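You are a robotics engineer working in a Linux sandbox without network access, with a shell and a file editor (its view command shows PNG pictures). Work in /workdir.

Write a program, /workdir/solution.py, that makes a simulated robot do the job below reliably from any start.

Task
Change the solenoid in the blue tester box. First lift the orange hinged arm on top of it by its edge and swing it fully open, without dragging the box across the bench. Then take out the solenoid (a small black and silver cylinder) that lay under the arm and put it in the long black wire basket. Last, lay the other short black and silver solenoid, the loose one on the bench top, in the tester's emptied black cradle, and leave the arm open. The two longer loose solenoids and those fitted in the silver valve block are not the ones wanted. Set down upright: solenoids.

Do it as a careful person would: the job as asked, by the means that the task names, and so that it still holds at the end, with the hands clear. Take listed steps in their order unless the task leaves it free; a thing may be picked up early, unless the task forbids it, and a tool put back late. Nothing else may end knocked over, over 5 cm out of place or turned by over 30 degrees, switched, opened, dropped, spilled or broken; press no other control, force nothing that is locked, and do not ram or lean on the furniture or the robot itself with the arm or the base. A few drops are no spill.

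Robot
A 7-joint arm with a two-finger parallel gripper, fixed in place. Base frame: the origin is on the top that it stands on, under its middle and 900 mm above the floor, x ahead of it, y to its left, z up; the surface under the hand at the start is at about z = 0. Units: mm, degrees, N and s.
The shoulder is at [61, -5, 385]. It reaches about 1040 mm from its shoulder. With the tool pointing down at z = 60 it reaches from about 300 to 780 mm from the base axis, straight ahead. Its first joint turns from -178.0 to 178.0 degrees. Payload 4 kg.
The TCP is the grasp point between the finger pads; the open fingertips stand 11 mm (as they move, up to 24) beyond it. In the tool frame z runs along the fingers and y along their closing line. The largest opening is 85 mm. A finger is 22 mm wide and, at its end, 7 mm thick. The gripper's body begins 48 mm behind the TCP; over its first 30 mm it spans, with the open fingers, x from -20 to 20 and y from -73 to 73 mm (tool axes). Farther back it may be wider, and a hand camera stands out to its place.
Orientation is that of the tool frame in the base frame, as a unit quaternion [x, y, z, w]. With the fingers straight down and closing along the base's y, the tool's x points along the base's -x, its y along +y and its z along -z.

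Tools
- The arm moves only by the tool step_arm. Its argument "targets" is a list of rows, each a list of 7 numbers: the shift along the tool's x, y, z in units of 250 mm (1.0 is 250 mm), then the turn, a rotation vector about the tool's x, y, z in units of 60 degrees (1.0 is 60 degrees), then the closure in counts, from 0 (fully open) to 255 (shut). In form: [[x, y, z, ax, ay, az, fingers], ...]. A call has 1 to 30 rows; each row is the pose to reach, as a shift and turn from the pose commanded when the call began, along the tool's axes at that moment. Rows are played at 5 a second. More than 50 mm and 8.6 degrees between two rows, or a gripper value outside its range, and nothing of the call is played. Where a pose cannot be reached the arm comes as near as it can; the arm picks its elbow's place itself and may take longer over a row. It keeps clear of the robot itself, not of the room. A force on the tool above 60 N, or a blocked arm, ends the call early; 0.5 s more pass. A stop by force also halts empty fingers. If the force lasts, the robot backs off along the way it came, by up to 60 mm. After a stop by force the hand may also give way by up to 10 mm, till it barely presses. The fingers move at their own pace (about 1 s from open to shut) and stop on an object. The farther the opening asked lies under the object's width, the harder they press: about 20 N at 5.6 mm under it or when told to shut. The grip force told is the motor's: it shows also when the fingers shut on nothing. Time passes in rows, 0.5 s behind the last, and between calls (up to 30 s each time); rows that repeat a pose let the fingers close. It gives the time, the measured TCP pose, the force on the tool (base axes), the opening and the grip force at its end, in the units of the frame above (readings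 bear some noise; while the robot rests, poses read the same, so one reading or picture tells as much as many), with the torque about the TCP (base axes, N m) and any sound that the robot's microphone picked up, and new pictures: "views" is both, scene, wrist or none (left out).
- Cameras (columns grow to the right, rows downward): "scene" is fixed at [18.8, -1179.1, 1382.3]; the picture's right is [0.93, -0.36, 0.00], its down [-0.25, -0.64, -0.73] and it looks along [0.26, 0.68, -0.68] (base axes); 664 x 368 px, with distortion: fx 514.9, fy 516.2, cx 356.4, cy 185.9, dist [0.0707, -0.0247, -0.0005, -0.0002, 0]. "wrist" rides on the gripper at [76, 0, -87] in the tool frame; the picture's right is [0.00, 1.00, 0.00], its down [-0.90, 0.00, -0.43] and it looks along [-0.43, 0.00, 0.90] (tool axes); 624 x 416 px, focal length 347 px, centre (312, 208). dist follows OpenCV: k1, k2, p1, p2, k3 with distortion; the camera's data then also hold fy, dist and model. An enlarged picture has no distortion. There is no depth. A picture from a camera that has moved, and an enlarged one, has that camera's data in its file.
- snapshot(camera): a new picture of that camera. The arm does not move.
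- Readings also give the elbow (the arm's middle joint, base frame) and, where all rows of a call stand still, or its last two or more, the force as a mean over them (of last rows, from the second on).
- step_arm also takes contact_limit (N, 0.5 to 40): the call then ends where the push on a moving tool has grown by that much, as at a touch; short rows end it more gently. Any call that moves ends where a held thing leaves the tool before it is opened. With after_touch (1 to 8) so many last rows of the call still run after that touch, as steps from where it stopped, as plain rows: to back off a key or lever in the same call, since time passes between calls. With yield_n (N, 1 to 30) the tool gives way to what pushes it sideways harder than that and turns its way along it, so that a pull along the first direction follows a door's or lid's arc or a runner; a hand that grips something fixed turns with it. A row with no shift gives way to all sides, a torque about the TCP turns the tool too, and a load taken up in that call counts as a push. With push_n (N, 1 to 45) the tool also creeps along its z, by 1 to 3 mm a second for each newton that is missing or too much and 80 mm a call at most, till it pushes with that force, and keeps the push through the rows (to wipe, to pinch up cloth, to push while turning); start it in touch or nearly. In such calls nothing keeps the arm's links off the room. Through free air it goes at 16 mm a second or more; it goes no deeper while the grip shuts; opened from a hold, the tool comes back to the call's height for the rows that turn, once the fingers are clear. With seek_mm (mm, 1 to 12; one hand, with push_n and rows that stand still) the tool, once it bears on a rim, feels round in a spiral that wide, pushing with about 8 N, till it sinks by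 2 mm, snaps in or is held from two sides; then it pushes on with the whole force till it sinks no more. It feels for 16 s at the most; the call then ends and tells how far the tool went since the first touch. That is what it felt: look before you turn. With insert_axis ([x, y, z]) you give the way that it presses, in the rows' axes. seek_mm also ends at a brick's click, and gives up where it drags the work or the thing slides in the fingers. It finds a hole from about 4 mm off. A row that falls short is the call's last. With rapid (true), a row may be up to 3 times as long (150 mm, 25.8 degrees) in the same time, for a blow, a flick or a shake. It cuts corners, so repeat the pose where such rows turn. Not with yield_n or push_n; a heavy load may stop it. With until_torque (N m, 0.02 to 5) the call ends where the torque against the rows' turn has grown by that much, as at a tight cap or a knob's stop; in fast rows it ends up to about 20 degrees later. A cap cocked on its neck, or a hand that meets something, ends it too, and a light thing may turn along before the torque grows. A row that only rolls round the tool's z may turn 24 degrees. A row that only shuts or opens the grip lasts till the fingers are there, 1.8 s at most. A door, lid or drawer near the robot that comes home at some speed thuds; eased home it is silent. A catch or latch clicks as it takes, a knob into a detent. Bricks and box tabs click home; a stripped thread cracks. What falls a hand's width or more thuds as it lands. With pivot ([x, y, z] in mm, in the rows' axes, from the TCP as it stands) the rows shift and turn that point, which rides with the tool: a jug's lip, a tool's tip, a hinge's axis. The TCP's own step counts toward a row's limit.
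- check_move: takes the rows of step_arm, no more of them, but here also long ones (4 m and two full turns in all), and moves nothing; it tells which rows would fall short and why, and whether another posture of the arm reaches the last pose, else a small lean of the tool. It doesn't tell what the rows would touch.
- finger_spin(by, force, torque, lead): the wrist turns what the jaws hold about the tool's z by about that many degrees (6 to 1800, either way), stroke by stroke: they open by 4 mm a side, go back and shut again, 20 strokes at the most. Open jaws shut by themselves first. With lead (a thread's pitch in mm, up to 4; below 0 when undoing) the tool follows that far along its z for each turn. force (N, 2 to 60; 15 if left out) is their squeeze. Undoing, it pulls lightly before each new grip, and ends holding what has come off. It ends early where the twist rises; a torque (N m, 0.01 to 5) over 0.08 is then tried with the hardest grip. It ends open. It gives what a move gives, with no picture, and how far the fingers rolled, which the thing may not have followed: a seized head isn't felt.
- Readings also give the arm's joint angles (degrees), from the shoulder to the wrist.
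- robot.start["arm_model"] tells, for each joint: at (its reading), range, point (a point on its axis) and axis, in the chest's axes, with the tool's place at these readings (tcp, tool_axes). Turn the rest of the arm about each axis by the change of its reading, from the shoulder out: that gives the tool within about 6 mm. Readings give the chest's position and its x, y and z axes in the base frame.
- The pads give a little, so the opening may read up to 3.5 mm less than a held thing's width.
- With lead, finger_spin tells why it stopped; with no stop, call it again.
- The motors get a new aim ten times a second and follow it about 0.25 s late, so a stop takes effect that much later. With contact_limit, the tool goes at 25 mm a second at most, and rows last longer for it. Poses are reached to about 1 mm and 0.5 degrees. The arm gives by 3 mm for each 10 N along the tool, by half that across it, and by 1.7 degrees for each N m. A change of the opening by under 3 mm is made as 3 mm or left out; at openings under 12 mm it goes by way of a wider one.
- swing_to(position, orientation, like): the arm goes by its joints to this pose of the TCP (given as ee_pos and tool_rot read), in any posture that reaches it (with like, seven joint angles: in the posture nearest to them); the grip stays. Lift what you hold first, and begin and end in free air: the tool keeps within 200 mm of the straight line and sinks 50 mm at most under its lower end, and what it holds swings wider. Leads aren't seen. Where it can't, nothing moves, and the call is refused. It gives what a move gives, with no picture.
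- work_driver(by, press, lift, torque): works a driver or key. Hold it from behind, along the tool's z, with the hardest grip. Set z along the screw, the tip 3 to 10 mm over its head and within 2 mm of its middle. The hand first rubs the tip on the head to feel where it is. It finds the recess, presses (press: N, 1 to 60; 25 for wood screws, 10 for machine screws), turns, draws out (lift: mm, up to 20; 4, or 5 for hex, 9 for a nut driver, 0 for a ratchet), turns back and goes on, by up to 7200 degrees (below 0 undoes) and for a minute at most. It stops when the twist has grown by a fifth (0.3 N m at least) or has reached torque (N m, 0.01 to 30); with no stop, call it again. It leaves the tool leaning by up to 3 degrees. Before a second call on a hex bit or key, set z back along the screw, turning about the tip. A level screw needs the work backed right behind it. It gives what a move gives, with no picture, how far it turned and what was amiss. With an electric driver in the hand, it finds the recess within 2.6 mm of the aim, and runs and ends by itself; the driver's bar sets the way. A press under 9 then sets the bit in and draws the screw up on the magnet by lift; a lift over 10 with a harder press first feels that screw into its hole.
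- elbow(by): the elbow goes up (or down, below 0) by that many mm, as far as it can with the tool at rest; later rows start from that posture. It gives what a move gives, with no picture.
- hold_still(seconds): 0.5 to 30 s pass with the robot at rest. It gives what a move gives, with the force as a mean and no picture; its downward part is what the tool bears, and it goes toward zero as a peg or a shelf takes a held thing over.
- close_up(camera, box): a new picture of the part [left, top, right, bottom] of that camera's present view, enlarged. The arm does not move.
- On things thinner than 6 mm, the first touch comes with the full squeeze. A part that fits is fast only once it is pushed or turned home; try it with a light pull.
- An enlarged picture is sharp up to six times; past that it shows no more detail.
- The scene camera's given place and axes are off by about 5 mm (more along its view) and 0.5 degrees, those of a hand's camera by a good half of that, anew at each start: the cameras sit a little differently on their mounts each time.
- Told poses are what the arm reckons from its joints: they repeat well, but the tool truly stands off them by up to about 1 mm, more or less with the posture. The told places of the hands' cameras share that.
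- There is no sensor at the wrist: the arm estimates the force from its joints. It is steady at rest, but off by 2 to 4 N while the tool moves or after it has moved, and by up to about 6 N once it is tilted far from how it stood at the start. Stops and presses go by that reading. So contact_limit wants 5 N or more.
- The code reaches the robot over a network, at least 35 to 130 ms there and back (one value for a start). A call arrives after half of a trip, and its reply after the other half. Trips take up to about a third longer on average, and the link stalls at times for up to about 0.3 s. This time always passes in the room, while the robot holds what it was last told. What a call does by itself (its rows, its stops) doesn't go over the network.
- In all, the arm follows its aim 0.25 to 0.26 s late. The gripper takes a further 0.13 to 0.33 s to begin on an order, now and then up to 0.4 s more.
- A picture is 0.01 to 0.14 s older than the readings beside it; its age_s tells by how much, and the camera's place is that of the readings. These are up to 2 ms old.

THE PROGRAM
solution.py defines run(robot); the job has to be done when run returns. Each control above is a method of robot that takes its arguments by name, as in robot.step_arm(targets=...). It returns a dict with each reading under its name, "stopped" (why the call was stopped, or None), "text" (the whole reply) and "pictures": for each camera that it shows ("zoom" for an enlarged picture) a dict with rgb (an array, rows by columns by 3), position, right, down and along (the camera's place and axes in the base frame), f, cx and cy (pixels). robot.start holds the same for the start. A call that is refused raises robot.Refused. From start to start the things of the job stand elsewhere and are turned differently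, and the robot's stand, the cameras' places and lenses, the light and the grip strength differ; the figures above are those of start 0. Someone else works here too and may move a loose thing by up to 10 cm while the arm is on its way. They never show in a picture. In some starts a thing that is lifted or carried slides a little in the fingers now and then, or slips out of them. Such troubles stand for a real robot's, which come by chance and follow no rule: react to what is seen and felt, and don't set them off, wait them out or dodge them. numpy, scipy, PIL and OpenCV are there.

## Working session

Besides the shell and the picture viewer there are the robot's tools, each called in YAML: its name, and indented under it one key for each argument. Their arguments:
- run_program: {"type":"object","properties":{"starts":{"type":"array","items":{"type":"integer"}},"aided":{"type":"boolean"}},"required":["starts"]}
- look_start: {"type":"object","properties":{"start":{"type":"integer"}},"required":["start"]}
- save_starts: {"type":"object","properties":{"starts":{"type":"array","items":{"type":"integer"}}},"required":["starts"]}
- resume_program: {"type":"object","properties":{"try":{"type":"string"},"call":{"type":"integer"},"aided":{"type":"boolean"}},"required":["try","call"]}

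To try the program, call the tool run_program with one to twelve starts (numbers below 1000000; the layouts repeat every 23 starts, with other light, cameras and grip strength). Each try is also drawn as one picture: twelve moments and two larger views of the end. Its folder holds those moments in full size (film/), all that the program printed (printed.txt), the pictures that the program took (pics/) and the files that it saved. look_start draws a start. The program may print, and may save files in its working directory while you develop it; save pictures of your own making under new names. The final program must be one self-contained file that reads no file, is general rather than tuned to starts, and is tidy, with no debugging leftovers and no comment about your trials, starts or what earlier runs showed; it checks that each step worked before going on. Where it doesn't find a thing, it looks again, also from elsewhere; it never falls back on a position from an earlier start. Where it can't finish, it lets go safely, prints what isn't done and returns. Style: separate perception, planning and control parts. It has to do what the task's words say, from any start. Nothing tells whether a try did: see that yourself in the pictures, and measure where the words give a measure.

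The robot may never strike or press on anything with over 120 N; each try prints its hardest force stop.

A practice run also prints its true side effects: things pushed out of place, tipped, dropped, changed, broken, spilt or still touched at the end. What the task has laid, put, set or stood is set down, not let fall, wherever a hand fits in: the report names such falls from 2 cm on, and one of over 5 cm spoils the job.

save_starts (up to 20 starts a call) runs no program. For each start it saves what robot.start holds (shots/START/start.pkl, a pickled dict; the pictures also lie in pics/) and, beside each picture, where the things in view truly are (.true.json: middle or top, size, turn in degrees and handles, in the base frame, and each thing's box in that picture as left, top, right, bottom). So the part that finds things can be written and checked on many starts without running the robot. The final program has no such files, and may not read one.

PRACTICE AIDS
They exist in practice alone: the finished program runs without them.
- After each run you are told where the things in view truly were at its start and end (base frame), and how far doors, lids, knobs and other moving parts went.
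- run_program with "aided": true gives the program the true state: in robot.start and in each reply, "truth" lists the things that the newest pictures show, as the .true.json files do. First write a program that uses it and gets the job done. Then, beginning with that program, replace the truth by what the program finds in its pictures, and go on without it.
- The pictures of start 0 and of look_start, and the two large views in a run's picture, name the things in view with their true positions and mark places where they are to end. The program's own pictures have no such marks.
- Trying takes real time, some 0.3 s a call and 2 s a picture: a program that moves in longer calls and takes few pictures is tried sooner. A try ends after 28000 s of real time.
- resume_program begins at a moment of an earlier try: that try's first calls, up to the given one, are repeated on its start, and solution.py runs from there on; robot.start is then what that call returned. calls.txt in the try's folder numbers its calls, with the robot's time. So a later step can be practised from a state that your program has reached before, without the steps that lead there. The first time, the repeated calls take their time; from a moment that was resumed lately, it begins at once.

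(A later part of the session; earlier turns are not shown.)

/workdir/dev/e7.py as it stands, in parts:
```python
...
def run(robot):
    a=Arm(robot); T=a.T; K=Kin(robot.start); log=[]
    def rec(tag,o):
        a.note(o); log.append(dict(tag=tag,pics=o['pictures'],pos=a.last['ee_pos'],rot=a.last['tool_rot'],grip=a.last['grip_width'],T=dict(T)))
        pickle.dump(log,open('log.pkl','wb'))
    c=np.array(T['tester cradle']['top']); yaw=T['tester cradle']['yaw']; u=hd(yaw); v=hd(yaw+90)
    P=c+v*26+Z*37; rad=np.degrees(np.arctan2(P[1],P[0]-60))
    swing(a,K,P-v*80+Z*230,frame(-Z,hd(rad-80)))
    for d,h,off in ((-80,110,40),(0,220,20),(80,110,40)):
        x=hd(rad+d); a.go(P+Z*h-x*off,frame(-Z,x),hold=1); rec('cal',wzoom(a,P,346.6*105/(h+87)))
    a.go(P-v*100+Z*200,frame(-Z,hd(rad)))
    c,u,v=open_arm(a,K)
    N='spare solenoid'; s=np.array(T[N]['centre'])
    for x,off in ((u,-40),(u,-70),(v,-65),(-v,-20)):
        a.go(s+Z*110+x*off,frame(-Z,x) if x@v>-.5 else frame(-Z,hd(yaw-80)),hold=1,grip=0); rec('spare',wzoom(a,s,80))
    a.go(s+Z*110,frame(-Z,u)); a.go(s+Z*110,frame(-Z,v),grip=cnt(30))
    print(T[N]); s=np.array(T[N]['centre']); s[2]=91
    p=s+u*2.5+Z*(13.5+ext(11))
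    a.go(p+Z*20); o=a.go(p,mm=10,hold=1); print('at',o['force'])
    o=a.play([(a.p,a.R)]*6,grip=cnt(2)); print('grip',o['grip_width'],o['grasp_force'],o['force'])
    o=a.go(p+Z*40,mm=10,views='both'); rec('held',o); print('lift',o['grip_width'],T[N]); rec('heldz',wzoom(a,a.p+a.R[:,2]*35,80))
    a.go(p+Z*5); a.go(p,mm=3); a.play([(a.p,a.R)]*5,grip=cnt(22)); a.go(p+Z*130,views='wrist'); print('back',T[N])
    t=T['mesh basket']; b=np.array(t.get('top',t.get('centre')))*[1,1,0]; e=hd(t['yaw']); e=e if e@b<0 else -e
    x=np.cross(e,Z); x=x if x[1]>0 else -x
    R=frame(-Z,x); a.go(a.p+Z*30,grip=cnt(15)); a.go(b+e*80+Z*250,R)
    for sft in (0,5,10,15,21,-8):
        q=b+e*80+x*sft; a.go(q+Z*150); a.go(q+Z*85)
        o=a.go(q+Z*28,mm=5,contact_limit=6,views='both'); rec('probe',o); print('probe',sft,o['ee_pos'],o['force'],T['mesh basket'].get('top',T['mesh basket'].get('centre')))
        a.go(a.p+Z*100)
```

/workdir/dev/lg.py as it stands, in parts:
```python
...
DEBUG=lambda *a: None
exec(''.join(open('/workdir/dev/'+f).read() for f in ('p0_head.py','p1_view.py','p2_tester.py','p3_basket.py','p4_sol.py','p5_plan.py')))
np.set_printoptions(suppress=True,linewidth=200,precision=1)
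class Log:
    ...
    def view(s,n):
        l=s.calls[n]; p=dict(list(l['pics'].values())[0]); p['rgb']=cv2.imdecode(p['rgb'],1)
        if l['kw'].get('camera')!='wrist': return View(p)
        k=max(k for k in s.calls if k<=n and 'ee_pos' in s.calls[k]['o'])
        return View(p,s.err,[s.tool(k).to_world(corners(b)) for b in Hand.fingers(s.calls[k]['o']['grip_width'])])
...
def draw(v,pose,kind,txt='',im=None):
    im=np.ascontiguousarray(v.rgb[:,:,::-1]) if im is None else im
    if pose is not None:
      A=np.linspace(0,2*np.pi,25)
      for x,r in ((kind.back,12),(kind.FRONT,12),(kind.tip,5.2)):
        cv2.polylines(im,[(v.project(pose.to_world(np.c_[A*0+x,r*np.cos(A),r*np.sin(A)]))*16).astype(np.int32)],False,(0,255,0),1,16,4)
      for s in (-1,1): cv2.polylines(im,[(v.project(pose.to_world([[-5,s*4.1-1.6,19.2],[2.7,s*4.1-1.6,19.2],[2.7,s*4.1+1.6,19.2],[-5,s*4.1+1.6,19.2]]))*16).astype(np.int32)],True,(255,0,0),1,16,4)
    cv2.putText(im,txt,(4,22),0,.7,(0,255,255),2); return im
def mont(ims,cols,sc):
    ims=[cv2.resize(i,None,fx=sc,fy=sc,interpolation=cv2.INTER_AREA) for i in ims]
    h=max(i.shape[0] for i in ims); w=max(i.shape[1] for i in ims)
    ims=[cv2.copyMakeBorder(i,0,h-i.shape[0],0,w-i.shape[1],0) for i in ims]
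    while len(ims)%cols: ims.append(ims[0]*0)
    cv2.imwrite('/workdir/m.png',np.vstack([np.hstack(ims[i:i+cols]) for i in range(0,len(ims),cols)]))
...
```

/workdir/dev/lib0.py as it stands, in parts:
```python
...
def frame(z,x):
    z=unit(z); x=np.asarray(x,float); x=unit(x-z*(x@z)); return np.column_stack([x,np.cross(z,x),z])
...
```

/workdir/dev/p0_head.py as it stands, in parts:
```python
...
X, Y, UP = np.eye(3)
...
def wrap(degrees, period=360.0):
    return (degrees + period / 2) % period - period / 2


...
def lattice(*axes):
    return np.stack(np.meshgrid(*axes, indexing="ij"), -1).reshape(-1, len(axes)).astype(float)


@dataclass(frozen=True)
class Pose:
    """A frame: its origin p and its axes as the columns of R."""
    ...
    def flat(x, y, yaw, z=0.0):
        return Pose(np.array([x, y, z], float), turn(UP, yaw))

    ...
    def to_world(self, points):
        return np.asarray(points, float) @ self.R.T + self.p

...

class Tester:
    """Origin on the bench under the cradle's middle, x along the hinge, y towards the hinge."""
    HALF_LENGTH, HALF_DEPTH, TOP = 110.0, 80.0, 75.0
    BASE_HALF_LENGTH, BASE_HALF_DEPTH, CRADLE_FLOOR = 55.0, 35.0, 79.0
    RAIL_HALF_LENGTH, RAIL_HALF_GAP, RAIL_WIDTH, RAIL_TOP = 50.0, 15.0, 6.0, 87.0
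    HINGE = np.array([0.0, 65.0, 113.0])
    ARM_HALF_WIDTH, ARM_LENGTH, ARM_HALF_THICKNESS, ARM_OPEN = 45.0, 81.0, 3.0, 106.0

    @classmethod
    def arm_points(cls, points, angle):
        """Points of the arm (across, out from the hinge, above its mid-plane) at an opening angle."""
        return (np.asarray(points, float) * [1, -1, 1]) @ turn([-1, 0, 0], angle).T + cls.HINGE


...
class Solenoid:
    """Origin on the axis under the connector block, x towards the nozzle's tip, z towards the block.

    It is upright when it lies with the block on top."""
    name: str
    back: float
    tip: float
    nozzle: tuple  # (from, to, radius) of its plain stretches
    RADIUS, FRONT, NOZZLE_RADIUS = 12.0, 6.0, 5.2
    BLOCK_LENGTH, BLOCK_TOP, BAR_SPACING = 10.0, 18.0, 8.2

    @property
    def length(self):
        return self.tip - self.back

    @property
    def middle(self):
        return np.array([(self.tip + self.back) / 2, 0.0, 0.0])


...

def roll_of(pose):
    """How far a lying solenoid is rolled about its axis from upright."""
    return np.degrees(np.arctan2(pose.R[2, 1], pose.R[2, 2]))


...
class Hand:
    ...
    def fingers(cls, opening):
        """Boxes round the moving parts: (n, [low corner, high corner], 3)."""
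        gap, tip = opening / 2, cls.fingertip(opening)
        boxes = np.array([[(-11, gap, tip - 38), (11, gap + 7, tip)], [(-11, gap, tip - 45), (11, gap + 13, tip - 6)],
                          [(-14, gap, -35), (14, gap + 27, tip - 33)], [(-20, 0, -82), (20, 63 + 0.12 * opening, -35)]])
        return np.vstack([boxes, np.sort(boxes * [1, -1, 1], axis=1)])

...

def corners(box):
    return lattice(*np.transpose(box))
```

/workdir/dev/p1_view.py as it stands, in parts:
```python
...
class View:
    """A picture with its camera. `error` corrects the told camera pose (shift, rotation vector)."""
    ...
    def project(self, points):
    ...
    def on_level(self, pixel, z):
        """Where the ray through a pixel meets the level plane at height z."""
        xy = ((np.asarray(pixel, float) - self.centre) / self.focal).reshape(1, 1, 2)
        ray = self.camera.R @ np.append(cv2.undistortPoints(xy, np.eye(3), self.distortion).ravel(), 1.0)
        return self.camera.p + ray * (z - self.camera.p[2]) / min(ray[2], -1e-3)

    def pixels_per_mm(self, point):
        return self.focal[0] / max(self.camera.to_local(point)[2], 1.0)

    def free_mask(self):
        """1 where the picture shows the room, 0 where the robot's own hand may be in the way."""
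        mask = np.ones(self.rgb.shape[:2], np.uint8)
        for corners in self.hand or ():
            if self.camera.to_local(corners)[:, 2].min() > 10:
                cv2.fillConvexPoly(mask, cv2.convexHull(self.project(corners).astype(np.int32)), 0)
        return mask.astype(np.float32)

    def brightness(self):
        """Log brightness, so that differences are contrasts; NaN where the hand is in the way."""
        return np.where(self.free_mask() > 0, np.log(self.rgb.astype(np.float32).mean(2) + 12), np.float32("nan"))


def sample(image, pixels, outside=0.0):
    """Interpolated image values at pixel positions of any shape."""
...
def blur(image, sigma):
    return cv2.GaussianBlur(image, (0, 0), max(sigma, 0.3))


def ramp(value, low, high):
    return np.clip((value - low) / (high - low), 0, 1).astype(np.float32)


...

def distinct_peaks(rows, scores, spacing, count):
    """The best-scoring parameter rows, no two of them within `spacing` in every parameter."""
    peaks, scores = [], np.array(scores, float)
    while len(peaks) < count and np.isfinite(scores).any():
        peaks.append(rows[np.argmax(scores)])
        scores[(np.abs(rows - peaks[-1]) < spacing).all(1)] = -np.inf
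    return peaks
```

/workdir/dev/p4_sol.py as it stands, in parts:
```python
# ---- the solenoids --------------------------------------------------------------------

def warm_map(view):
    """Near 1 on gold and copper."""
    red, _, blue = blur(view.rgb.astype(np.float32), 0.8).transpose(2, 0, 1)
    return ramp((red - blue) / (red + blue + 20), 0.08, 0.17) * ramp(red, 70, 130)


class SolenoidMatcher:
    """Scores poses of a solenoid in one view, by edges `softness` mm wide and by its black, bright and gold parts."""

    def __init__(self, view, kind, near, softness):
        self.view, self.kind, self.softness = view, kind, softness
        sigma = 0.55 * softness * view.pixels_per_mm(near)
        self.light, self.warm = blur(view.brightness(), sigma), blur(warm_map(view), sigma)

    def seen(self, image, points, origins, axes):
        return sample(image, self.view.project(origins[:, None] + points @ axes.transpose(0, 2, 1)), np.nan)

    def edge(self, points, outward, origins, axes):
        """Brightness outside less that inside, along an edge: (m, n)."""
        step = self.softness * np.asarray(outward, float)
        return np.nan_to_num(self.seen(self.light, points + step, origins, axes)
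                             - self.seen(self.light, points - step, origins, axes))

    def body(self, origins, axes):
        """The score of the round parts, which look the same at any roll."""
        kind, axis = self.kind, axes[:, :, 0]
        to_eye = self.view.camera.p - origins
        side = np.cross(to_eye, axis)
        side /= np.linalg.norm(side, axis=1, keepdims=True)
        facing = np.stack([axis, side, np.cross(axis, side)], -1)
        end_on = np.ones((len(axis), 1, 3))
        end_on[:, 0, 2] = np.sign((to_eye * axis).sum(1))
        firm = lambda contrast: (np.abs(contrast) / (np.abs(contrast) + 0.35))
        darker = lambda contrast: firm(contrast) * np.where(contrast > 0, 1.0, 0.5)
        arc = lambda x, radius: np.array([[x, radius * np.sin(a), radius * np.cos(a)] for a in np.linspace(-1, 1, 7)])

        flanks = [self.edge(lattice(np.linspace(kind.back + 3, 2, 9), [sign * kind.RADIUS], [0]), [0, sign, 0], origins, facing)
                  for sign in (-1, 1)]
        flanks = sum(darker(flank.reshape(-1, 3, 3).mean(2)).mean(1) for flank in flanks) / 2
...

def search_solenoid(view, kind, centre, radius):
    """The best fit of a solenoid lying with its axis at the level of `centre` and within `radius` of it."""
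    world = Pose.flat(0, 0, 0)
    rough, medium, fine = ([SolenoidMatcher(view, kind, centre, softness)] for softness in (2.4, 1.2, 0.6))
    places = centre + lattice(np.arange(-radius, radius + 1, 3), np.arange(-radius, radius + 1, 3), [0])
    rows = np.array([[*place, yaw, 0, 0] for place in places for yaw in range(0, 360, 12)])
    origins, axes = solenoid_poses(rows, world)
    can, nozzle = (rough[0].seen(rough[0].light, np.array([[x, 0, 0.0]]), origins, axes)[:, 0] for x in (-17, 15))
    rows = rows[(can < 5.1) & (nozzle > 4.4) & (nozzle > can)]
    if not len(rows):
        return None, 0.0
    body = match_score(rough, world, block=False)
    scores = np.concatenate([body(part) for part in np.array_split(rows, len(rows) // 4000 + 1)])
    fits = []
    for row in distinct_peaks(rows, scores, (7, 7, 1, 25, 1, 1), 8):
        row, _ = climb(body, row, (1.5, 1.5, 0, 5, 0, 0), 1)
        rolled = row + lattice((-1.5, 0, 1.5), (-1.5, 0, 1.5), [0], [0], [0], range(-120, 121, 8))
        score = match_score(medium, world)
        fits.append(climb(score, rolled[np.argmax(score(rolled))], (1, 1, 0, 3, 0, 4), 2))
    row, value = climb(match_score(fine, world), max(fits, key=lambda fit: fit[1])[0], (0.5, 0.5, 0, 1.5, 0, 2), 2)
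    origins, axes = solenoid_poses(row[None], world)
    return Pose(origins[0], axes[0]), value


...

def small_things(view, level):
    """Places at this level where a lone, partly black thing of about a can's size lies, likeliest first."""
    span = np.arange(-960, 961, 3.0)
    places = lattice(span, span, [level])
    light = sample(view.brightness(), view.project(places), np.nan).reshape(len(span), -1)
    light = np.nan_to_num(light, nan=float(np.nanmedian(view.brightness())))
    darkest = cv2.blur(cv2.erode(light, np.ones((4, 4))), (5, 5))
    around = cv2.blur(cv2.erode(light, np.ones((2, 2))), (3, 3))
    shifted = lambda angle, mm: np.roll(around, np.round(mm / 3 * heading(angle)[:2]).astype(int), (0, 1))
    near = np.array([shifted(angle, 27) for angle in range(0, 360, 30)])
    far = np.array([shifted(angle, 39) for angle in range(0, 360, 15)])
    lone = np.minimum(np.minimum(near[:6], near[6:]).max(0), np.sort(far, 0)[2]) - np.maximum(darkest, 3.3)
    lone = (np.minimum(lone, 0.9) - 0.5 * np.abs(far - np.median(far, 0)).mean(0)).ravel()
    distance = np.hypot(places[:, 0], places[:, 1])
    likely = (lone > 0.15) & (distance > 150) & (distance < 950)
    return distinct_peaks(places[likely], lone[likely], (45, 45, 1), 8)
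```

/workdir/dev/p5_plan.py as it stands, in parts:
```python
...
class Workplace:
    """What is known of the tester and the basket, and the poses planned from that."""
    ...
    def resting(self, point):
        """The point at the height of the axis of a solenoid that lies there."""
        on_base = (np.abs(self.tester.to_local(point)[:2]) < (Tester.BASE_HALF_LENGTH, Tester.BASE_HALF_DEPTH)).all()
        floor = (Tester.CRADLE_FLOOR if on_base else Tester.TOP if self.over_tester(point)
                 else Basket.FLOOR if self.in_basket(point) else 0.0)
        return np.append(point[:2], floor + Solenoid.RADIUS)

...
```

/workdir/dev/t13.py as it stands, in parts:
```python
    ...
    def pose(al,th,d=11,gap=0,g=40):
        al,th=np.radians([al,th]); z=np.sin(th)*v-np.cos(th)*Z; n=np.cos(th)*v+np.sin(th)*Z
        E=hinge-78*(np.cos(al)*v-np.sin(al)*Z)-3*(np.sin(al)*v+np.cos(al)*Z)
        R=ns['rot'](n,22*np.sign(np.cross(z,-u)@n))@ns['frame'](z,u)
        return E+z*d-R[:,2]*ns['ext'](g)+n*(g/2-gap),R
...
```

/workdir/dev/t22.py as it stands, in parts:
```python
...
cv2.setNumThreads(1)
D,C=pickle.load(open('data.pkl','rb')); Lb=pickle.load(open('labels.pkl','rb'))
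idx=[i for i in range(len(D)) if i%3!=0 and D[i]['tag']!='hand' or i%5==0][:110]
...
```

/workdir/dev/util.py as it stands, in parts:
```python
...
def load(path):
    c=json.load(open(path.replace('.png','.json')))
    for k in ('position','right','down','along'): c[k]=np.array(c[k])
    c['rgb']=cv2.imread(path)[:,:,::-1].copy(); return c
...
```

```bash
cd /workdir/dev; cp p4_sol.py old_p4_sol.py; python - <<'EOF'
def sub(f,a,b,n=1):
    s=open(f).read(); assert a in s,(f,a); open(f,'w').write(s.replace(a,b,n))
s=open('p0_head.py').read()
a=s.index("    nozzle: tuple"); b=s.index("def roll_of")
s=s[:a]+'''    necks: tuple  # (from, to, radius) of the nozzle's narrow stretches
    RADIUS, FRONT, DISC_RADIUS, NOZZLE_RADIUS, BLOCK_LENGTH = 12.0, 6.6, 10.4, 5.2, 10.0
    BLOCK = np.array([(-5.0, -7.3, 9.2), (5.0, 7.3, 16.6)])
    GOLD_BARS = mirrored([(-4.8, 2.6, 16.6), (3.0, 5.6, 19.0)])
    COPPER_TABS = mirrored([(-5.9, 7.8, 7.9), (-4.1, 9.0, 13.9)])

    @property
    def length(self):
        return self.tip - self.back

    @property
    def middle(self):
        return np.array([(self.tip + self.back) / 2, 0.0, 0.0])

    def depth_below_origin(self, axes):
        """How far its lowest point lies under its origin, for each orientation."""
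        up = axes[..., 2, :]
        rims = [radius * np.sqrt(np.maximum(1 - up[..., 0] ** 2, 0)) - x * up[..., 0]
                for x, radius in ((self.back, self.RADIUS), (self.FRONT - 1, self.RADIUS), (self.tip, self.NOZZLE_RADIUS))]
        connector = np.vstack([corners(box) for box in (self.BLOCK, *self.GOLD_BARS)])
        return np.maximum.reduce(rims + [(-up @ connector.T).max(-1)])


OLD = Solenoid("old solenoid", -28.6, 22.7, ((12.0, 18.0, 3.2),))
NEW = Solenoid("new solenoid", -30.3, 24.2, ((9.5, 12.7, 3.6), (18.5, 21.7, 3.6)))


'''+s[b:]
s=s.replace('''def corners(box):
    return lattice(*np.transpose(box))


''','')
s=s.replace('''@dataclass(frozen=True)
class Pose:''','''def corners(box):
    """Of a box given as [low corner, high corner]."""
    return lattice(*np.transpose(box))


def mirrored(*boxes):
    """The boxes and their mirror images in y."""
    return np.vstack([boxes, np.sort(np.multiply(boxes, [1, -1, 1]), axis=1)])


@dataclass(frozen=True)
class Pose:''')
a=s.index("        boxes = np.array([[(-11, gap"); b=s.index("    @classmethod\n    def boxes")
s=s[:a]+'''        return mirrored([(-11, gap, tip - 38), (11, gap + 7, tip)], [(-11, gap, tip - 45), (11, gap + 13, tip - 6)],
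                        [(-14, gap, -35), (14, gap + 27, tip - 33)], [(-20, 0, -82), (20, 63 + 0.12 * opening, -35)])

'''+s[b:]
open('p0_head.py','w').write(s)
sub('p1_view.py','''def distinct_peaks(''','''def evolve(score, start, spread, rounds, count=60):
    """Cross-entropy search for the highest score, for many coupled parameters; `score` takes a batch of rows."""
    random = np.random.default_rng(0)
    best = mean = np.array(start, float)
    covariance = np.diag(np.square(spread))
    for _ in range(rounds):
        rows = np.vstack([best, random.multivariate_normal(mean, covariance, count)])
        scores = score(rows)
        elite = rows[np.argsort(-scores)[:count // 6]]
        covariance = 0.45 * covariance + 0.4 * (elite - mean).T @ (elite - mean) / len(elite)
        best, mean = elite[0], elite.mean(0)
    return best, float(scores.max())


def distinct_peaks(''')
old=open('old_p4_sol.py').read()
small=old[old.index("def small_things"):]
open('p4_sol.py','w').write('''# ---- the solenoids --------------------------------------------------------------------

@functools.lru_cache(maxsize=None)
def round_edges(kind):
    """Edge points of the round parts as seen from +z: rows of [point, direction, weight]."""
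    def flanks(start, end, radius, count):
        return [(x, side * radius, 0, 1, 0, 0, 1.5) for x in np.linspace(start, end, 2 * count + 1)[1::2] for side in (-1, 1)]

    def arc(x, radius, count, far_side=False):
        angles = np.radians(np.linspace(-62, 62, count) + 180 * far_side)
        return [(x, radius * np.sin(a), radius * np.cos(a), 0, np.cos(a), -np.sin(a), 1.0) for a in angles]

    rows = flanks(kind.back + 1, kind.FRONT - 2, kind.RADIUS, 10)
    for x, radius in ((kind.back + 0.3, kind.RADIUS - 0.2), (kind.FRONT, kind.DISC_RADIUS)):
        rows += arc(x, radius, 9) + arc(x, radius, 7, far_side=True)
    land = kind.FRONT + 0.7
    for start, end, radius in kind.necks:
        rows += flanks(land, start, kind.NOZZLE_RADIUS, 2) + flanks(start, end, radius, 2)
        rows += arc(start, kind.NOZZLE_RADIUS - 0.2, 4) + arc(end, kind.NOZZLE_RADIUS - 0.2, 4)
        land = end
    rows += flanks(land, kind.tip, kind.NOZZLE_RADIUS, 2)
    rows += arc(kind.tip, kind.NOZZLE_RADIUS - 0.2, 4) + arc(kind.tip, kind.NOZZLE_RADIUS - 0.2, 4, far_side=True)
    return np.array(rows, np.float32)


@functools.lru_cache(maxsize=None)
def connector_edges():
    """Edge points of the block, bars and tabs: rows of [point, direction, weight, one face's normal, the other's]."""
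    rows = []
    for box, weight in zip((Solenoid.BLOCK, *Solenoid.GOLD_BARS, *Solenoid.COPPER_TABS), (0.55, 0.9, 0.9, 0.9, 0.9)):
        half = (box[1] - box[0]) / 2
        for (along, first, second), one, other in itertools.product(((X, Y, UP), (Y, UP, X), (UP, X, Y)), (-1, 1), (-1, 1)):
            count = max(round(half @ along / 1.9), 1)
            for share in np.linspace(-1, 1, 2 * count + 1)[1::2]:
                point = box.mean(0) + half * (along * share + first * one + second * other)
                rows.append((*point, *along, weight * (half @ along) / count, *first * one, *second * other))
    return np.array(rows, np.float32)


def hidden_by_solenoid(kind, points, to_eye, connector):
    """Which of its own points (in its own frame) the solenoid hides from the eye."""
    (x, y, z), (dx, dy, dz) = np.moveaxis(points, -1, 0), np.moveaxis(np.where(np.abs(to_eye) < 1e-4, 1e-4, to_eye), -1, 0)

    def slab(start, rate, low, high):
        one, other = (low - start) / rate, (high - start) / rate
        return np.minimum(one, other), np.maximum(one, other)

    def tube(radius):
        rate = dy * dy + dz * dz
        nearest = -(y * dy + z * dz) / rate
        half = np.sqrt(np.maximum(nearest * nearest - (y * y + z * z - radius * radius) / rate, 0))
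        return nearest - half, nearest + half

    def crossed(*spans):
        return functools.reduce(np.minimum, [end for _, end in spans]) - functools.reduce(
            np.maximum, [start for start, _ in spans], 0) > 1.0

    hidden = (crossed(tube(kind.RADIUS - 0.4), slab(x, dx, kind.back + 0.4, kind.FRONT - 0.3))
              | crossed(tube(kind.NOZZLE_RADIUS - 1), slab(x, dx, kind.tip - 3, kind.tip - 0.2)))
    if connector:
        low, high = (kind.BLOCK + [[0.2], [-0.2]]).tolist()
        hidden |= crossed(*map(slab, (x, y, z), (dx, dy, dz), low, high))
    return hidden


class SolenoidMatcher:
    """Scores poses of a solenoid in one view: by the direction of the picture's edges wherever the solenoid
    should show one, and by its black can, bright nozzle and coppery contacts."""

    def __init__(self, view, near):
        self.view, self.scale = view, view.pixels_per_mm(near)
        colour = blur(np.log(view.rgb.astype(np.float32) + 20), max(TUNE['sg'] * self.scale, 0.7))
        gx, gy = (cv2.Sobel(colour, cv2.CV_32F, *order) * self.scale / 8 for order in ((1, 0), (0, 1)))
        xx, yy, xy = (gx * gx).mean(2), (gy * gy).mean(2), (gx * gy).mean(2)
        gain = view.free_mask() / (xx + yy + TUNE['k'] * blur(xx + yy, TUNE['wide'] * self.scale) + TUNE['eps'] ** 2)
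        self.directions = np.dstack([(yy - xx) * gain, -2 * xy * gain])
        self.light, self.warmth = blur(view.brightness(), 0.8 * self.scale), colour[..., 0] - colour[..., 2]
        self.maps = functools.lru_cache(maxsize=None)(self.blurred_maps)

    def blurred_maps(self, softness):
        sharp, broad = softness * self.scale, (2 * softness + 1.5) * self.scale
        directions = (blur(self.directions, sharp) - TUNE['sub'] * blur(self.directions, broad)) * (1 + softness)
        return directions, blur(ramp(self.warmth - cv2.blur(self.warmth, (int(30 * self.scale),) * 2).clip(0), 0.1, 0.35), sharp)

    def pixels(self, points, origins, axes):
        return self.view.project(origins[:, None] + points @ axes.transpose(0, 2, 1))

    def shades(self, kind, origins, axes):
        """0 to 1: how black the can is times how bright the nozzle is."""
        can = sample(self.light, self.pixels(lattice(np.linspace(kind.back + 5, -9, 3), (-7, 7), (-5, 5)), origins, axes), np.nan)
        nozzle = sample(self.light, self.pixels(lattice(np.linspace(13, kind.tip - 2, 3), [0], [0]), origins, axes), np.nan)
        return np.nan_to_num(ramp(can, 5.3, 4.5), nan=0.4).mean(1) * np.nan_to_num(ramp(nozzle, 3.9, 5.0), nan=0.4).mean(1)

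    def score(self, kind, origins, axes, softness, connector=True):
        """Without the connector, the score is the same at any roll."""
        eye = ((self.view.camera.p - origins)[:, None] @ axes).astype(np.float32)
        towards = eye[:, 0] / np.linalg.norm(eye, axis=2)
        up = towards * np.float32([0, 1, 1]) / np.linalg.norm(towards[:, 1:], axis=1, keepdims=True)
        facing = np.stack([np.broadcast_to(X, up.shape), np.cross(up, X), up], 1).astype(np.float32)
        edges = round_edges(kind)
        parts = [(edges[:, :3] @ facing, edges[:, 3:6] @ facing, np.tile(edges[:, 6], (len(eye), 1)))]
        if connector:
            edges = connector_edges()
            faces = (towards @ edges[:, 7:10].T > 0.03).astype(int) + (towards @ edges[:, 10:].T > 0.03)
            parts.append((*(np.tile(edges[:, k:k + 3], (len(eye), 1, 1)) for k in (0, 3)),
                          edges[:, 6] * np.float32([0, 1, 0.4])[faces]))
        points, along, weights = (np.concatenate(each, 1) for each in zip(*parts))
        to_eye = (eye - points) / np.linalg.norm(eye, axis=2, keepdims=True)
        weights = weights * ~hidden_by_solenoid(kind, points, to_eye, connector) * np.sqrt(1.2 - (along * towards[:, None]).sum(2) ** 2)

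        directions, copper = self.maps(softness)
        pixels = self.pixels(points, origins, axes)
        u, v = np.moveaxis(self.pixels(points + along, origins, axes) - pixels, -1, 0)
        seen = sample(directions, pixels)
        agreement = (seen[..., 0] * (u * u - v * v) + seen[..., 1] * 2 * u * v) / (u * u + v * v + 1e-6)
        score = (weights * (agreement - TUNE['base'])).sum(1) + TUNE['shade'] * self.shades(kind, origins, axes)
        if connector:
            contacts = np.tile(np.vstack([kind.GOLD_BARS, kind.COPPER_TABS]).mean(1) + UP, (len(eye), 1, 1))
            in_sight = ~hidden_by_solenoid(kind, contacts, (eye - contacts) / np.linalg.norm(eye, axis=2, keepdims=True), True)
            score += TUNE['cop'] * (in_sight * (sample(copper, self.pixels(contacts, origins, axes)) - TUNE['cop0'])).sum(1)
        return score


TUNE = dict(sg=0.3, k=1.0, eps=0.04, wide=1.2, base=0.1, sub=0.5, shade=12, cop=3, cop0=0.15)


def solenoid_poses(rows, frame):
    """Origins and axes for rows of [x, y, z, yaw, pitch, roll] given in a frame."""
    return frame.to_world(rows[:, :3]), frame.R @ Rotation.from_euler("ZYX", rows[:, 3:], degrees=True).as_matrix()


def refine_solenoid(matchers, kind, pose, softness, spread=(1, 1, 1, 2, 3, 4), floor=None):
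    """The best fit near a pose in all these views, and its score. With a floor, it has to rest on or just above that."""
    def score(rows):
        origins, axes = solenoid_poses(rows, pose)
        total = np.mean([matcher.score(kind, origins, axes, softness) for matcher in matchers], 0)
        if floor is None:
            return total
        gap = origins[:, 2] - kind.depth_below_origin(axes) - floor
        return total - np.where(gap < 0, -gap, 0.4 * gap)

    row, value = evolve(score, np.zeros(6), np.multiply(spread, softness), 9)
    origins, axes = solenoid_poses(row[None], pose)
    return Pose(origins[0], axes[0]), value


def spot_solenoids(matcher, kind, centre, radius):
    """Rough poses, with no roll, of the likeliest solenoids at the level of `centre` and within `radius` of it."""
    span = np.arange(-radius, radius + 1, 3)
    rows = lattice(centre[0] + span, centre[1] + span, centre[2:], range(0, 360, 12))
    ahead = np.column_stack([np.cos(np.radians(rows[:, 3])), np.sin(np.radians(rows[:, 3])), np.zeros(len(rows))])
    can, nozzle = (sample(matcher.light, matcher.view.project(rows[:, :3] + x * ahead), np.nan) for x in (-17, 17))
    rows = np.pad(rows[(can < 5.4) & (nozzle > 3.9) & (nozzle > can - 0.3)], ((0, 0), (0, 2)))
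    if not len(rows):
        return []

    def in_parts(score, rows):
        return np.concatenate([score(*solenoid_poses(part, WORLD)) for part in np.array_split(rows, len(rows) // 500 + 1)])

    rows = rows[np.argsort(-in_parts(functools.partial(matcher.shades, kind), rows))[:TUNE.get('keep', 12000)]]
    scores = in_parts(lambda origins, axes: matcher.score(kind, origins, axes, TUNE.get('rough', 1.5), connector=False), rows)
    return [Pose.flat(*row[[0, 1, 3, 2]]) for row in distinct_peaks(rows, scores, (7, 7, 1, 20, 1, 1), TUNE.get('peaks', 6))]


'''+small)
sub('p0_head.py','''class Tester:''','''WORLD = Pose.flat(0, 0, 0)


class Tester:''')
EOF
cat > ds.py <<'EOF'
from lg import *
cv2.setNumThreads(1)
D,C=pickle.load(open('data.pkl','rb')); Lb=pickle.load(open('labels.pkl','rb')); KIND=dict(old=OLD,new=NEW)
class K0: shoulder=np.array([61,-5,385.])
def place_of(e):
    W=Workplace(K0); W.tester=Pose(*e['tester']); b=e['T'].get('mesh basket')
    if b: W.basket=Pose.flat(*(b.get('top') or b['centre'])[:2],b['yaw'])
    return W
def vw(e): return View(e['pic'],e['err'],e['hand'])
IDX=[i for i in range(len(D)) if D[i]['tag']!='hand' and i not in (75,)]
def pmap(f,xs):
    from multiprocessing import Pool
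    with Pool(2) as p: return p.map(f,xs)
def crop(v,pose,kind,txt='',half=40,size=260):
    c=pose.to_world([-3,0,0]); u0=v.project(c); k=size/2/(half*v.pixels_per_mm(c))
    im=cv2.warpAffine(draw(v,pose,kind),np.array([[k,0,size/2-u0[0]*k],[0,k,size/2-u0[1]*k]]),(size,size),flags=cv2.INTER_AREA)
    cv2.putText(im,txt,(2,14),0,.5,(0,255,255),1); return im
EOF
cat > t23.py <<'EOF'
from ds import *
def f(i):
    e=D[i]; p=Pose(*Lb[i][:2]); c=place_of(e).resting(p.p+[5,-4,0]); t0=time.time(); m=SolenoidMatcher(vw(e),c)
    ps=spot_solenoids(m,KIND[e['kind']],c,35); q=m.view.on_level(m.view.project(p.p),c[2])
    ok=[k for k,s in enumerate(ps) if np.linalg.norm(s.p-q)<7 and abs(wrap(s.yaw-p.yaw))<22]
    return ok[0] if ok else 99,time.time()-t0
for tune in ({'peaks':10},{'shade':25},{'rough':2.2}):
    TUNE.update(tune); r=np.array(pmap(f,IDX)); print(tune,len(IDX),[(i,int(k)) for i,k in zip(IDX,r[:,0]) if k>0],r[:,1].mean(),flush=True)
EOF
export OMP_NUM_THREADS=1 OPENBLAS_NUM_THREADS=1; python t23.py
```

```text
{'peaks': 10} 125 [(9, 1), (13, 6), (16, 2), (20, 2), (22, 1), (25, 1), (27, 1), (28, 2), (36, 99), (44, 2), (47, 1), (63, 2), (65, 3), (67, 1), (73, 1), (89, 1), (97, 2), (98, 1), (99, 1), (104, 3), (118, 1), (123, 1), (126, 3), (129, 1), (131, 4), (142, 2), (147, 1), (150, 1), (153, 2), (161, 2), (164, 3), (167, 2), (176, 1)] 0.31018837928771975
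{'shade': 25} 125 [(9, 1), (20, 7), (27, 1), (28, 2), (36, 99), (44, 2), (47, 1), (63, 1), (65, 8), (73, 1), (89, 2), (104, 2), (106, 1), (107, 1), (112, 1), (115, 1), (123, 1), (126, 3), (129, 1), (131, 4), (142, 2), (150, 1), (153, 2), (161, 1), (164, 1), (167, 1)] 0.3127893524169922
{'rough': 2.2} 125 [(9, 1), (16, 1), (20, 4), (22, 2), (27, 2), (36, 99), (41, 1), (44, 5), (47, 1), (63, 3), (65, 7), (67, 1), (73, 1), (89, 2), (104, 1), (106, 1), (109, 2), (112, 2), (115, 1), (118, 2), (123, 1), (125, 1), (126, 3), (129, 1), (131, 4), (142, 1), (147, 1), (150, 3), (153, 2), (157, 1), (161, 2), (164, 1), (167, 1)] 0.339116247177124
```

```bash
cd /workdir/dev; python - <<'EOF'
def sub(f,a,b,n=1):
    s=open(f).read(); assert a in s,(f,a); open(f,'w').write(s.replace(a,b,n))
s=open('p4_sol.py').read()
a=s.index("def refine_solenoid"); b=s.index("def spot_solenoids")
s=s[:a]+'''def refine_solenoid(matchers, kind, pose, softness, spread=(1, 1, 1, 2, 3, 4), floor=None):
    """The best fit near a pose in all these views, and its score. With a floor, it should rest on or just above that."""
    def score(rows):
        origins, axes = solenoid_poses(rows, pose)
        total = np.mean([matcher.score(kind, origins, axes, softness) for matcher in matchers], 0)
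        gap = 0 if floor is None else origins[:, 2] - kind.depth_below_origin(axes) - floor
        return total - np.maximum(-gap, 0.4 * gap)

    row, value = evolve(score, np.zeros(6), np.multiply(spread, softness), 9)
    origins, axes = solenoid_poses(row[None], pose)
    return Pose(origins[0], axes[0]), value


def fit_body(matcher, kind, pose):
    """Place, heading and pitch of the round parts, at the height of a rough pose: (pose, score)."""
    frame = Pose.flat(*pose.p[:2], pose.yaw, pose.p[2])
    score = lambda rows: matcher.score(kind, *solenoid_poses(rows, frame), 0.9, connector=False) - 0.04 * np.abs(rows[:, 4])
    row, value = evolve(score, np.zeros(6), (2, 2, 0, 6, 12, 0), 7, 72)
    origins, axes = solenoid_poses(row[None], frame)
    return Pose(origins[0], axes[0]), value


def fit_roll(matchers, kind, pose, floor):
    """The likeliest rolls about the axis of a pose, each refined: (pose, score)."""
    rows = lattice((-1, 0, 1), (-1, 0, 1), [0], [0], [0], range(-180, 180, 6))
    scores = sum(matcher.score(kind, *solenoid_poses(rows, pose), 0.8) for matcher in matchers)
    for origin, axes in zip(*solenoid_poses(np.array(distinct_peaks(rows, scores, (9, 9, 1, 1, 1, 20), 2)), pose)):
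        if floor is not None:
            ray = origin - matchers[0].view.camera.p
            origin = origin + ray * (floor + kind.depth_below_origin(axes) - origin[2]) / ray[2]
        yield refine_solenoid(matchers, kind, Pose(origin, axes), 0.8, (1.2, 1.2, 1.5, 3, 6, 6), floor)


'''+s[b:]
a=s.index("def small_things")
s=s[:a]+'''def search_solenoid(view, kind, centre, radius):
    """The best fit of a solenoid that rests within `radius` of `centre`, a point at its axis's height: (pose, score)."""
    matcher, floor = SolenoidMatcher(view, centre), centre[2] - kind.RADIUS
    bodies = sorted((fit_body(matcher, kind, pose) for pose in spot_solenoids(matcher, kind, centre, radius)),
                    key=lambda fit: -fit[1])
    fits = [fit for pose, _ in bodies[:TUNE.get('bodies', 3)] for fit in fit_roll([matcher], kind, pose, floor)]
    if not fits:
        return None, 0.0
    return refine_solenoid([matcher], kind, max(fits, key=lambda fit: fit[1])[0], 0.4, floor=floor)


'''+s[a:]
s=s.replace("shade=12,","shade=20, peaks=10,")
open('p4_sol.py','w').write(s)
EOF
cat > t24.py <<'EOF'
from ds import *
def f(i):
    e=D[i]; p=Pose(*Lb[i][3:5]); c=place_of(e).resting(p.p+[5,-4,0]); t0=time.time(); k=KIND[e['kind']]
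    q,s=search_solenoid(vw(e),k,c,35); dt=time.time()-t0
    return q.p,q.R,s,np.linalg.norm((q.p-p.p)[:2]),(q.p-p.p)[2],np.degrees(np.arccos(min(1,q.R[:,0]@p.R[:,0]))),wrap(roll_of(q)-roll_of(p)),dt
if __name__=='__main__':
  for tune in eval(sys.argv[1]):
    TUNE.update(tune); R=pmap(f,IDX); A=np.array([r[2:] for r in R]); bad=[k for k in range(len(R)) if A[k,1]>4 or A[k,3]>10 or abs(A[k,4])>12]
    print(tune,'score',np.percentile(A[:,0],[0,5,25,50,100]),'err50/90',np.percentile(np.abs(A[:,1:5]),[50,90],axis=0).T.tolist().__repr__()[:0],np.percentile(np.abs(A[:,1:5]),[50,90],axis=0).T.ravel(),'t',A[:,5].mean().round(1),'bad',[IDX[k] for k in bad],flush=True)
  if bad: mont([crop(vw(D[IDX[k]]),Pose(*R[k][:2]),KIND[D[IDX[k]]['kind']],f'{IDX[k]} s{A[k,0]:.0f} {A[k,1]:.0f} z{A[k,2]:.0f} a{A[k,3]:.0f} r{A[k,4]:.0f}') for k in bad[:24]],6,1)
EOF
export OMP_NUM_THREADS=1 OPENBLAS_NUM_THREADS=1; python t24.py "[{}]"
```

```text
{} score [25.  37.1 52.2 60.6 83.8] err50/90  [ 1.3  2.7  1.5  3.4  2.2  9.9  2.2 92.3] t 0.8 bad [6, 15, 20, 36, 37, 44, 49, 62, 63, 65, 70, 76, 81, 82, 84, 94, 95, 104, 112, 115, 118, 125, 129, 131, 132, 134, 141, 151, 155, 176]
```

View /workdir/m.png

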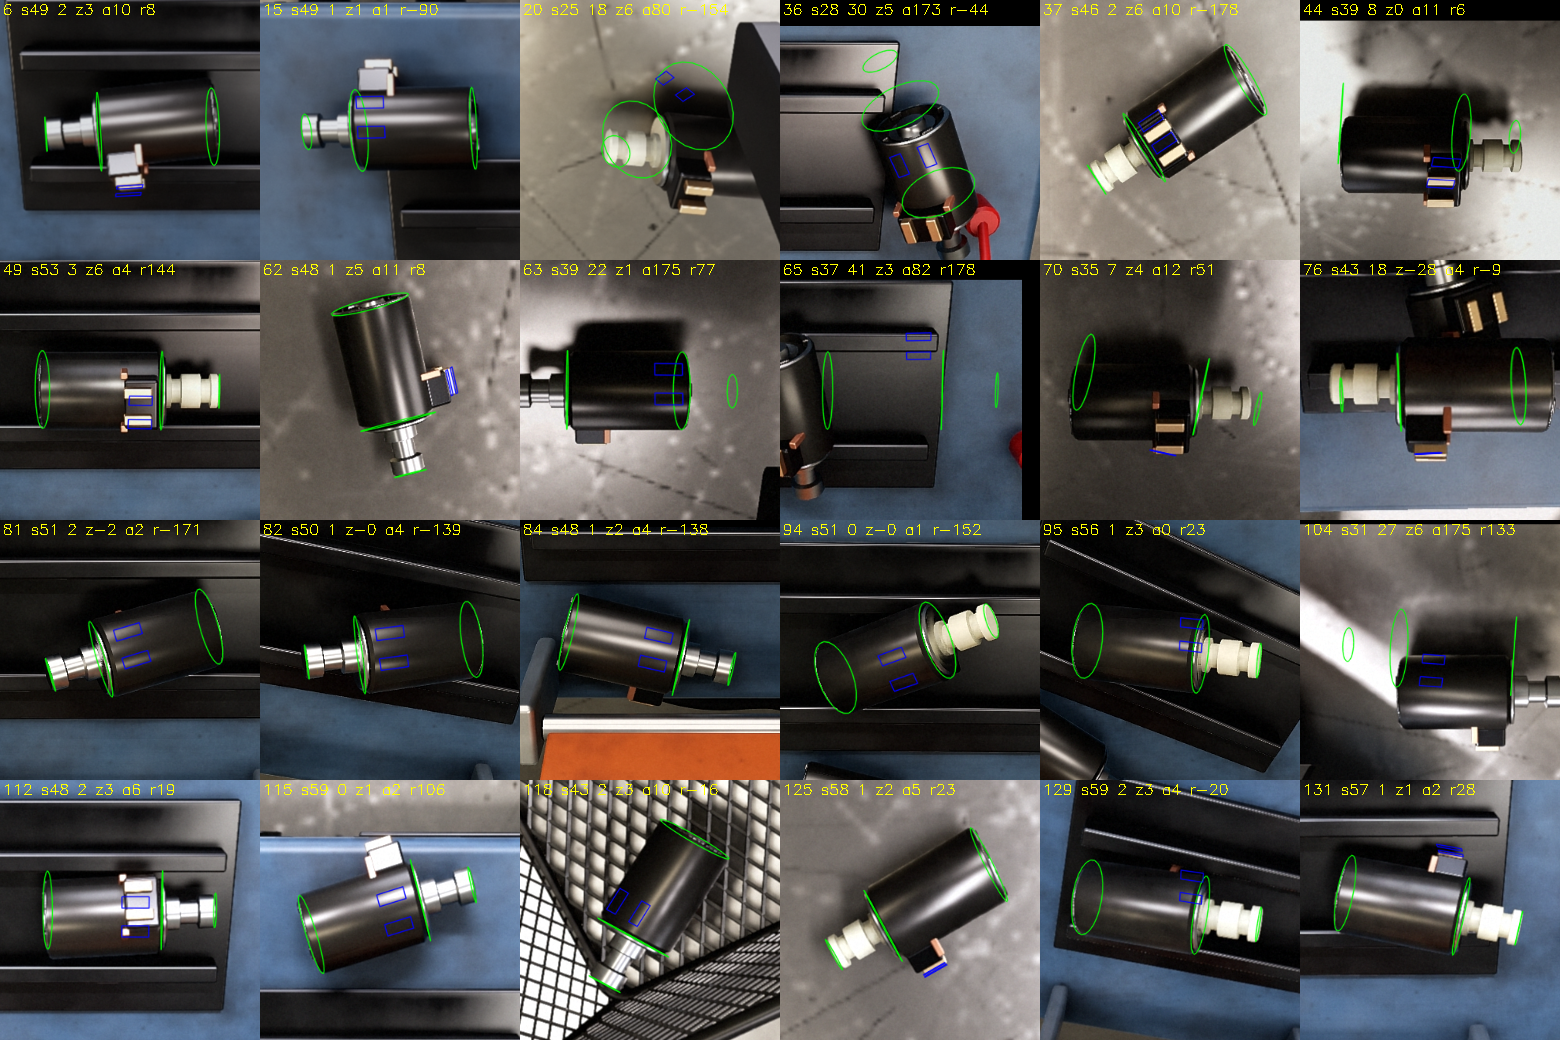

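```bash
cd /workdir/dev; cat > t25.py <<'EOF'
from ds import *
def f(i):
    e=D[i]; p=Pose(*Lb[i][:2]); c=place_of(e).resting(p.p); k=KIND[e['kind']]; m=SolenoidMatcher(vw(e),c)
    q,s=refine_solenoid([m],k,p,.4,floor=c[2]-12); r,s2=search_solenoid(vw(e),k,place_of(e).resting(Lb[i][3]+[5,-4,0]),35)
    one=lambda p,soft,con: m.score(k,p.p[None],p.R[None],soft,con)[0]
    return i,round(s),round(s2),'shade',round(m.shades(k,q.p[None],q.R[None])[0],2),'body .4/.9/1.5',[round(one(q,x,False)) for x in(.4,.9,1.5)],[round(one(r,x,False)) for x in(.4,.9,1.5)],'conn',[round(one(q,x,True)-one(q,x,False)) for x in(.4,.8)],[round(one(r,x,True)-one(r,x,False)) for x in(.4,.8)]
for r in pmap(f,[6, 15, 20, 36, 37, 44, 49, 62, 63, 65, 70, 84, 104, 112, 115, 125, 131, 132, 141, 151, 155, 176]): print(*r)
EOF
export OMP_NUM_THREADS=1 OPENBLAS_NUM_THREADS=1; python t25.py
```

```text
6 55 49 shade 0.81 body .4/.9/1.5 [35, 30, 28] [40, 41, 39] conn [21, 18] [9, 11]
15 48 49 shade 0.85 body .4/.9/1.5 [40, 35, 32] [42, 36, 33] conn [8, 6] [7, 8]
20 33 25 shade 0.6 body .4/.9/1.5 [28, 19, 15] [24, 24, 24] conn [5, 4] [1, 1]
36 51 28 shade 0.25 body .4/.9/1.5 [21, 18, 17] [25, 25, 25] conn [31, 25] [3, 4]
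37 76 46 shade 1.0 body .4/.9/1.5 [55, 43, 37] [48, 42, 38] conn [21, 16] [0, 0]
44 55 39 shade 0.85 body .4/.9/1.5 [40, 28, 23] [33, 33, 33] conn [16, 11] [6, 5]
49 72 53 shade 0.96 body .4/.9/1.5 [54, 40, 35] [52, 41, 36] conn [19, 14] [2, 2]
62 55 48 shade 0.93 body .4/.9/1.5 [44, 37, 30] [40, 35, 30] conn [11, 8] [7, 7]
63 50 39 shade 0.47 body .4/.9/1.5 [42, 32, 25] [35, 32, 28] conn [10, 6] [4, 3]
65 48 37 shade 0.28 body .4/.9/1.5 [21, 16, 14] [33, 31, 28] conn [31, 25] [4, 2]
70 65 35 shade 0.87 body .4/.9/1.5 [41, 30, 25] [24, 23, 25] conn [25, 19] [11, 10]
84 51 48 shade 0.85 body .4/.9/1.5 [45, 37, 33] [47, 39, 35] conn [7, 5] [1, 2]
104 52 31 shade 0.71 body .4/.9/1.5 [46, 39, 33] [30, 33, 35] conn [7, 5] [1, 1]
112 47 48 shade 0.79 body .4/.9/1.5 [36, 32, 31] [42, 39, 36] conn [11, 12] [6, 5]
115 55 59 shade 0.75 body .4/.9/1.5 [49, 40, 34] [54, 43, 37] conn [6, 5] [6, 6]
125 57 58 shade 0.78 body .4/.9/1.5 [51, 40, 32] [51, 42, 34] conn [9, 7] [7, 5]
131 57 57 shade 0.65 body .4/.9/1.5 [52, 39, 31] [53, 42, 34] conn [7, 6] [4, 5]
132 56 50 shade 0.8 body .4/.9/1.5 [53, 38, 31] [48, 40, 34] conn [6, 6] [3, 3]
141 61 35 shade 0.92 body .4/.9/1.5 [44, 34, 28] [28, 29, 28] conn [17, 14] [7, 7]
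151 62 59 shade 0.79 body .4/.9/1.5 [47, 41, 36] [50, 44, 39] conn [16, 12] [10, 8]
155 58 57 shade 0.6 body .4/.9/1.5 [46, 34, 29] [52, 39, 35] conn [13, 9] [5, 5]
176 55 35 shade 0.93 body .4/.9/1.5 [46, 39, 33] [28, 26, 25] conn [10, 8] [8, 10]
```

```bash
cd /workdir/dev; python - <<'EOF'
s=open('p4_sol.py').read()
a=s.index("    def __init__(self, view, near):"); b=s.index("    def pixels(self")
s=s[:a]+'''    DIRECTIONS = 12

    def __init__(self, view, near):
        self.view, self.scale = view, view.pixels_per_mm(near)
        sigma = max(TUNE['sg'] * self.scale, 0.7)
        colour = blur(np.log(view.rgb.astype(np.float32) + TUNE['off']), sigma)

        def slopes(image):
            gx, gy = (cv2.Sobel(image, cv2.CV_32F, *order) * sigma / 8 for order in ((1, 0), (0, 1)))
            xx, yy, xy = (gx * gx).mean(2), (gy * gy).mean(2), (gx * gy).mean(2)
            return np.sqrt(xx + yy), np.arctan2(-2 * xy, yy - xx)

        slope, twice_angle = slopes(colour)
        crisp = np.maximum(slope - slopes(blur(colour, TUNE['wide'] * sigma))[0], 0)
        strength = view.free_mask() * crisp ** 2 / (crisp ** 2 + TUNE['k'] * cv2.dilate(crisp, np.ones((5, 5))) ** 2 + TUNE['eps'] ** 2) * (1 + TUNE['k'])
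        self.edges = [strength * np.maximum(np.cos(twice_angle - np.float32(2 * np.pi * k / self.DIRECTIONS)), 0) ** TUNE['pw']
                      for k in range(self.DIRECTIONS)]
        self.light, self.warmth = blur(view.brightness(), 0.8 * self.scale), colour[..., 0] - colour[..., 2]
        self.maps = functools.lru_cache(maxsize=None)(self.blurred_maps)

    def blurred_maps(self, softness):
        """How much an edge of each direction stands out from the clutter round it (stacked), and the copper's tint."""
        around = lambda image, mm: cv2.blur(image, (int(mm * self.scale) | 1,) * 2)
        spread = [np.minimum(blur(edges, softness * self.scale) * (0.6 + TUNE['gain'] * softness), 1) for edges in self.edges]
        copper = ramp(self.warmth - around(self.warmth, 30).clip(0), 0.1, 0.35)
        return np.vstack([each - TUNE['sub'] * around(each, TUNE['ar']) for each in spread]), blur(copper, softness * self.scale)

'''+s[b:]
a=s.index("        directions, copper = self.maps(softness)"); b=s.index("        score = (weights * (agreement")
s=s[:a]+'''        edge_maps, copper = self.maps(softness)
        pixels = self.pixels(points, origins, axes)
        u, v = np.moveaxis(self.pixels(points + along, origins, axes) - pixels, -1, 0)
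        pixels = np.clip(pixels, 0, self.view.size - 1)
        pixels[..., 1] += np.round(np.arctan2(v, u) / np.pi * self.DIRECTIONS) % self.DIRECTIONS * self.view.size[1]
        agreement = sample(edge_maps, pixels)
'''+s[b:]
a=s.index("TUNE = dict("); b=s.index("\n",a)
s=s[:a]+"TUNE = dict(sg=0.3, off=20, k=0.5, eps=0.006, wide=2.0, pw=3, gain=2.0, ar=12, base=0.05, sub=1.0, shade=15, peaks=10, cop=3, cop0=0.15, rough=1.3)"+s[b:]
open('p4_sol.py','w').write(s)
EOF
cat > t23.py <<'EOF'
from ds import *
def f(i):
    e=D[i]; p=Pose(*Lb[i][:2]); c=place_of(e).resting(p.p+[5,-4,0]); t0=time.time(); m=SolenoidMatcher(vw(e),c)
    ps=spot_solenoids(m,KIND[e['kind']],c,35); q=m.view.on_level(m.view.project(p.p),c[2])
    ok=[k for k,s in enumerate(ps) if np.linalg.norm(s.p-q)<7 and abs(wrap(s.yaw-p.yaw))<22]
    return ok[0] if ok else 99,time.time()-t0
T0=dict(TUNE)
for tune in eval(sys.argv[1]):
    TUNE.clear(); TUNE.update(T0); TUNE.update(tune); r=np.array(pmap(f,IDX)); print(tune,[(i,int(k)) for i,k in zip(IDX,r[:,0]) if k>0],r[:,1].mean().round(2),flush=True)
EOF
export OMP_NUM_THREADS=1 OPENBLAS_NUM_THREADS=1; python t23.py "[{},{'eps':.015},{'shade':8},{'rough':1.8},{'ar':20}]"
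```

```text
Still running in the background as job /tmp/bash_jobs.1000/4da49ab9abe9 (pid 3744).
```

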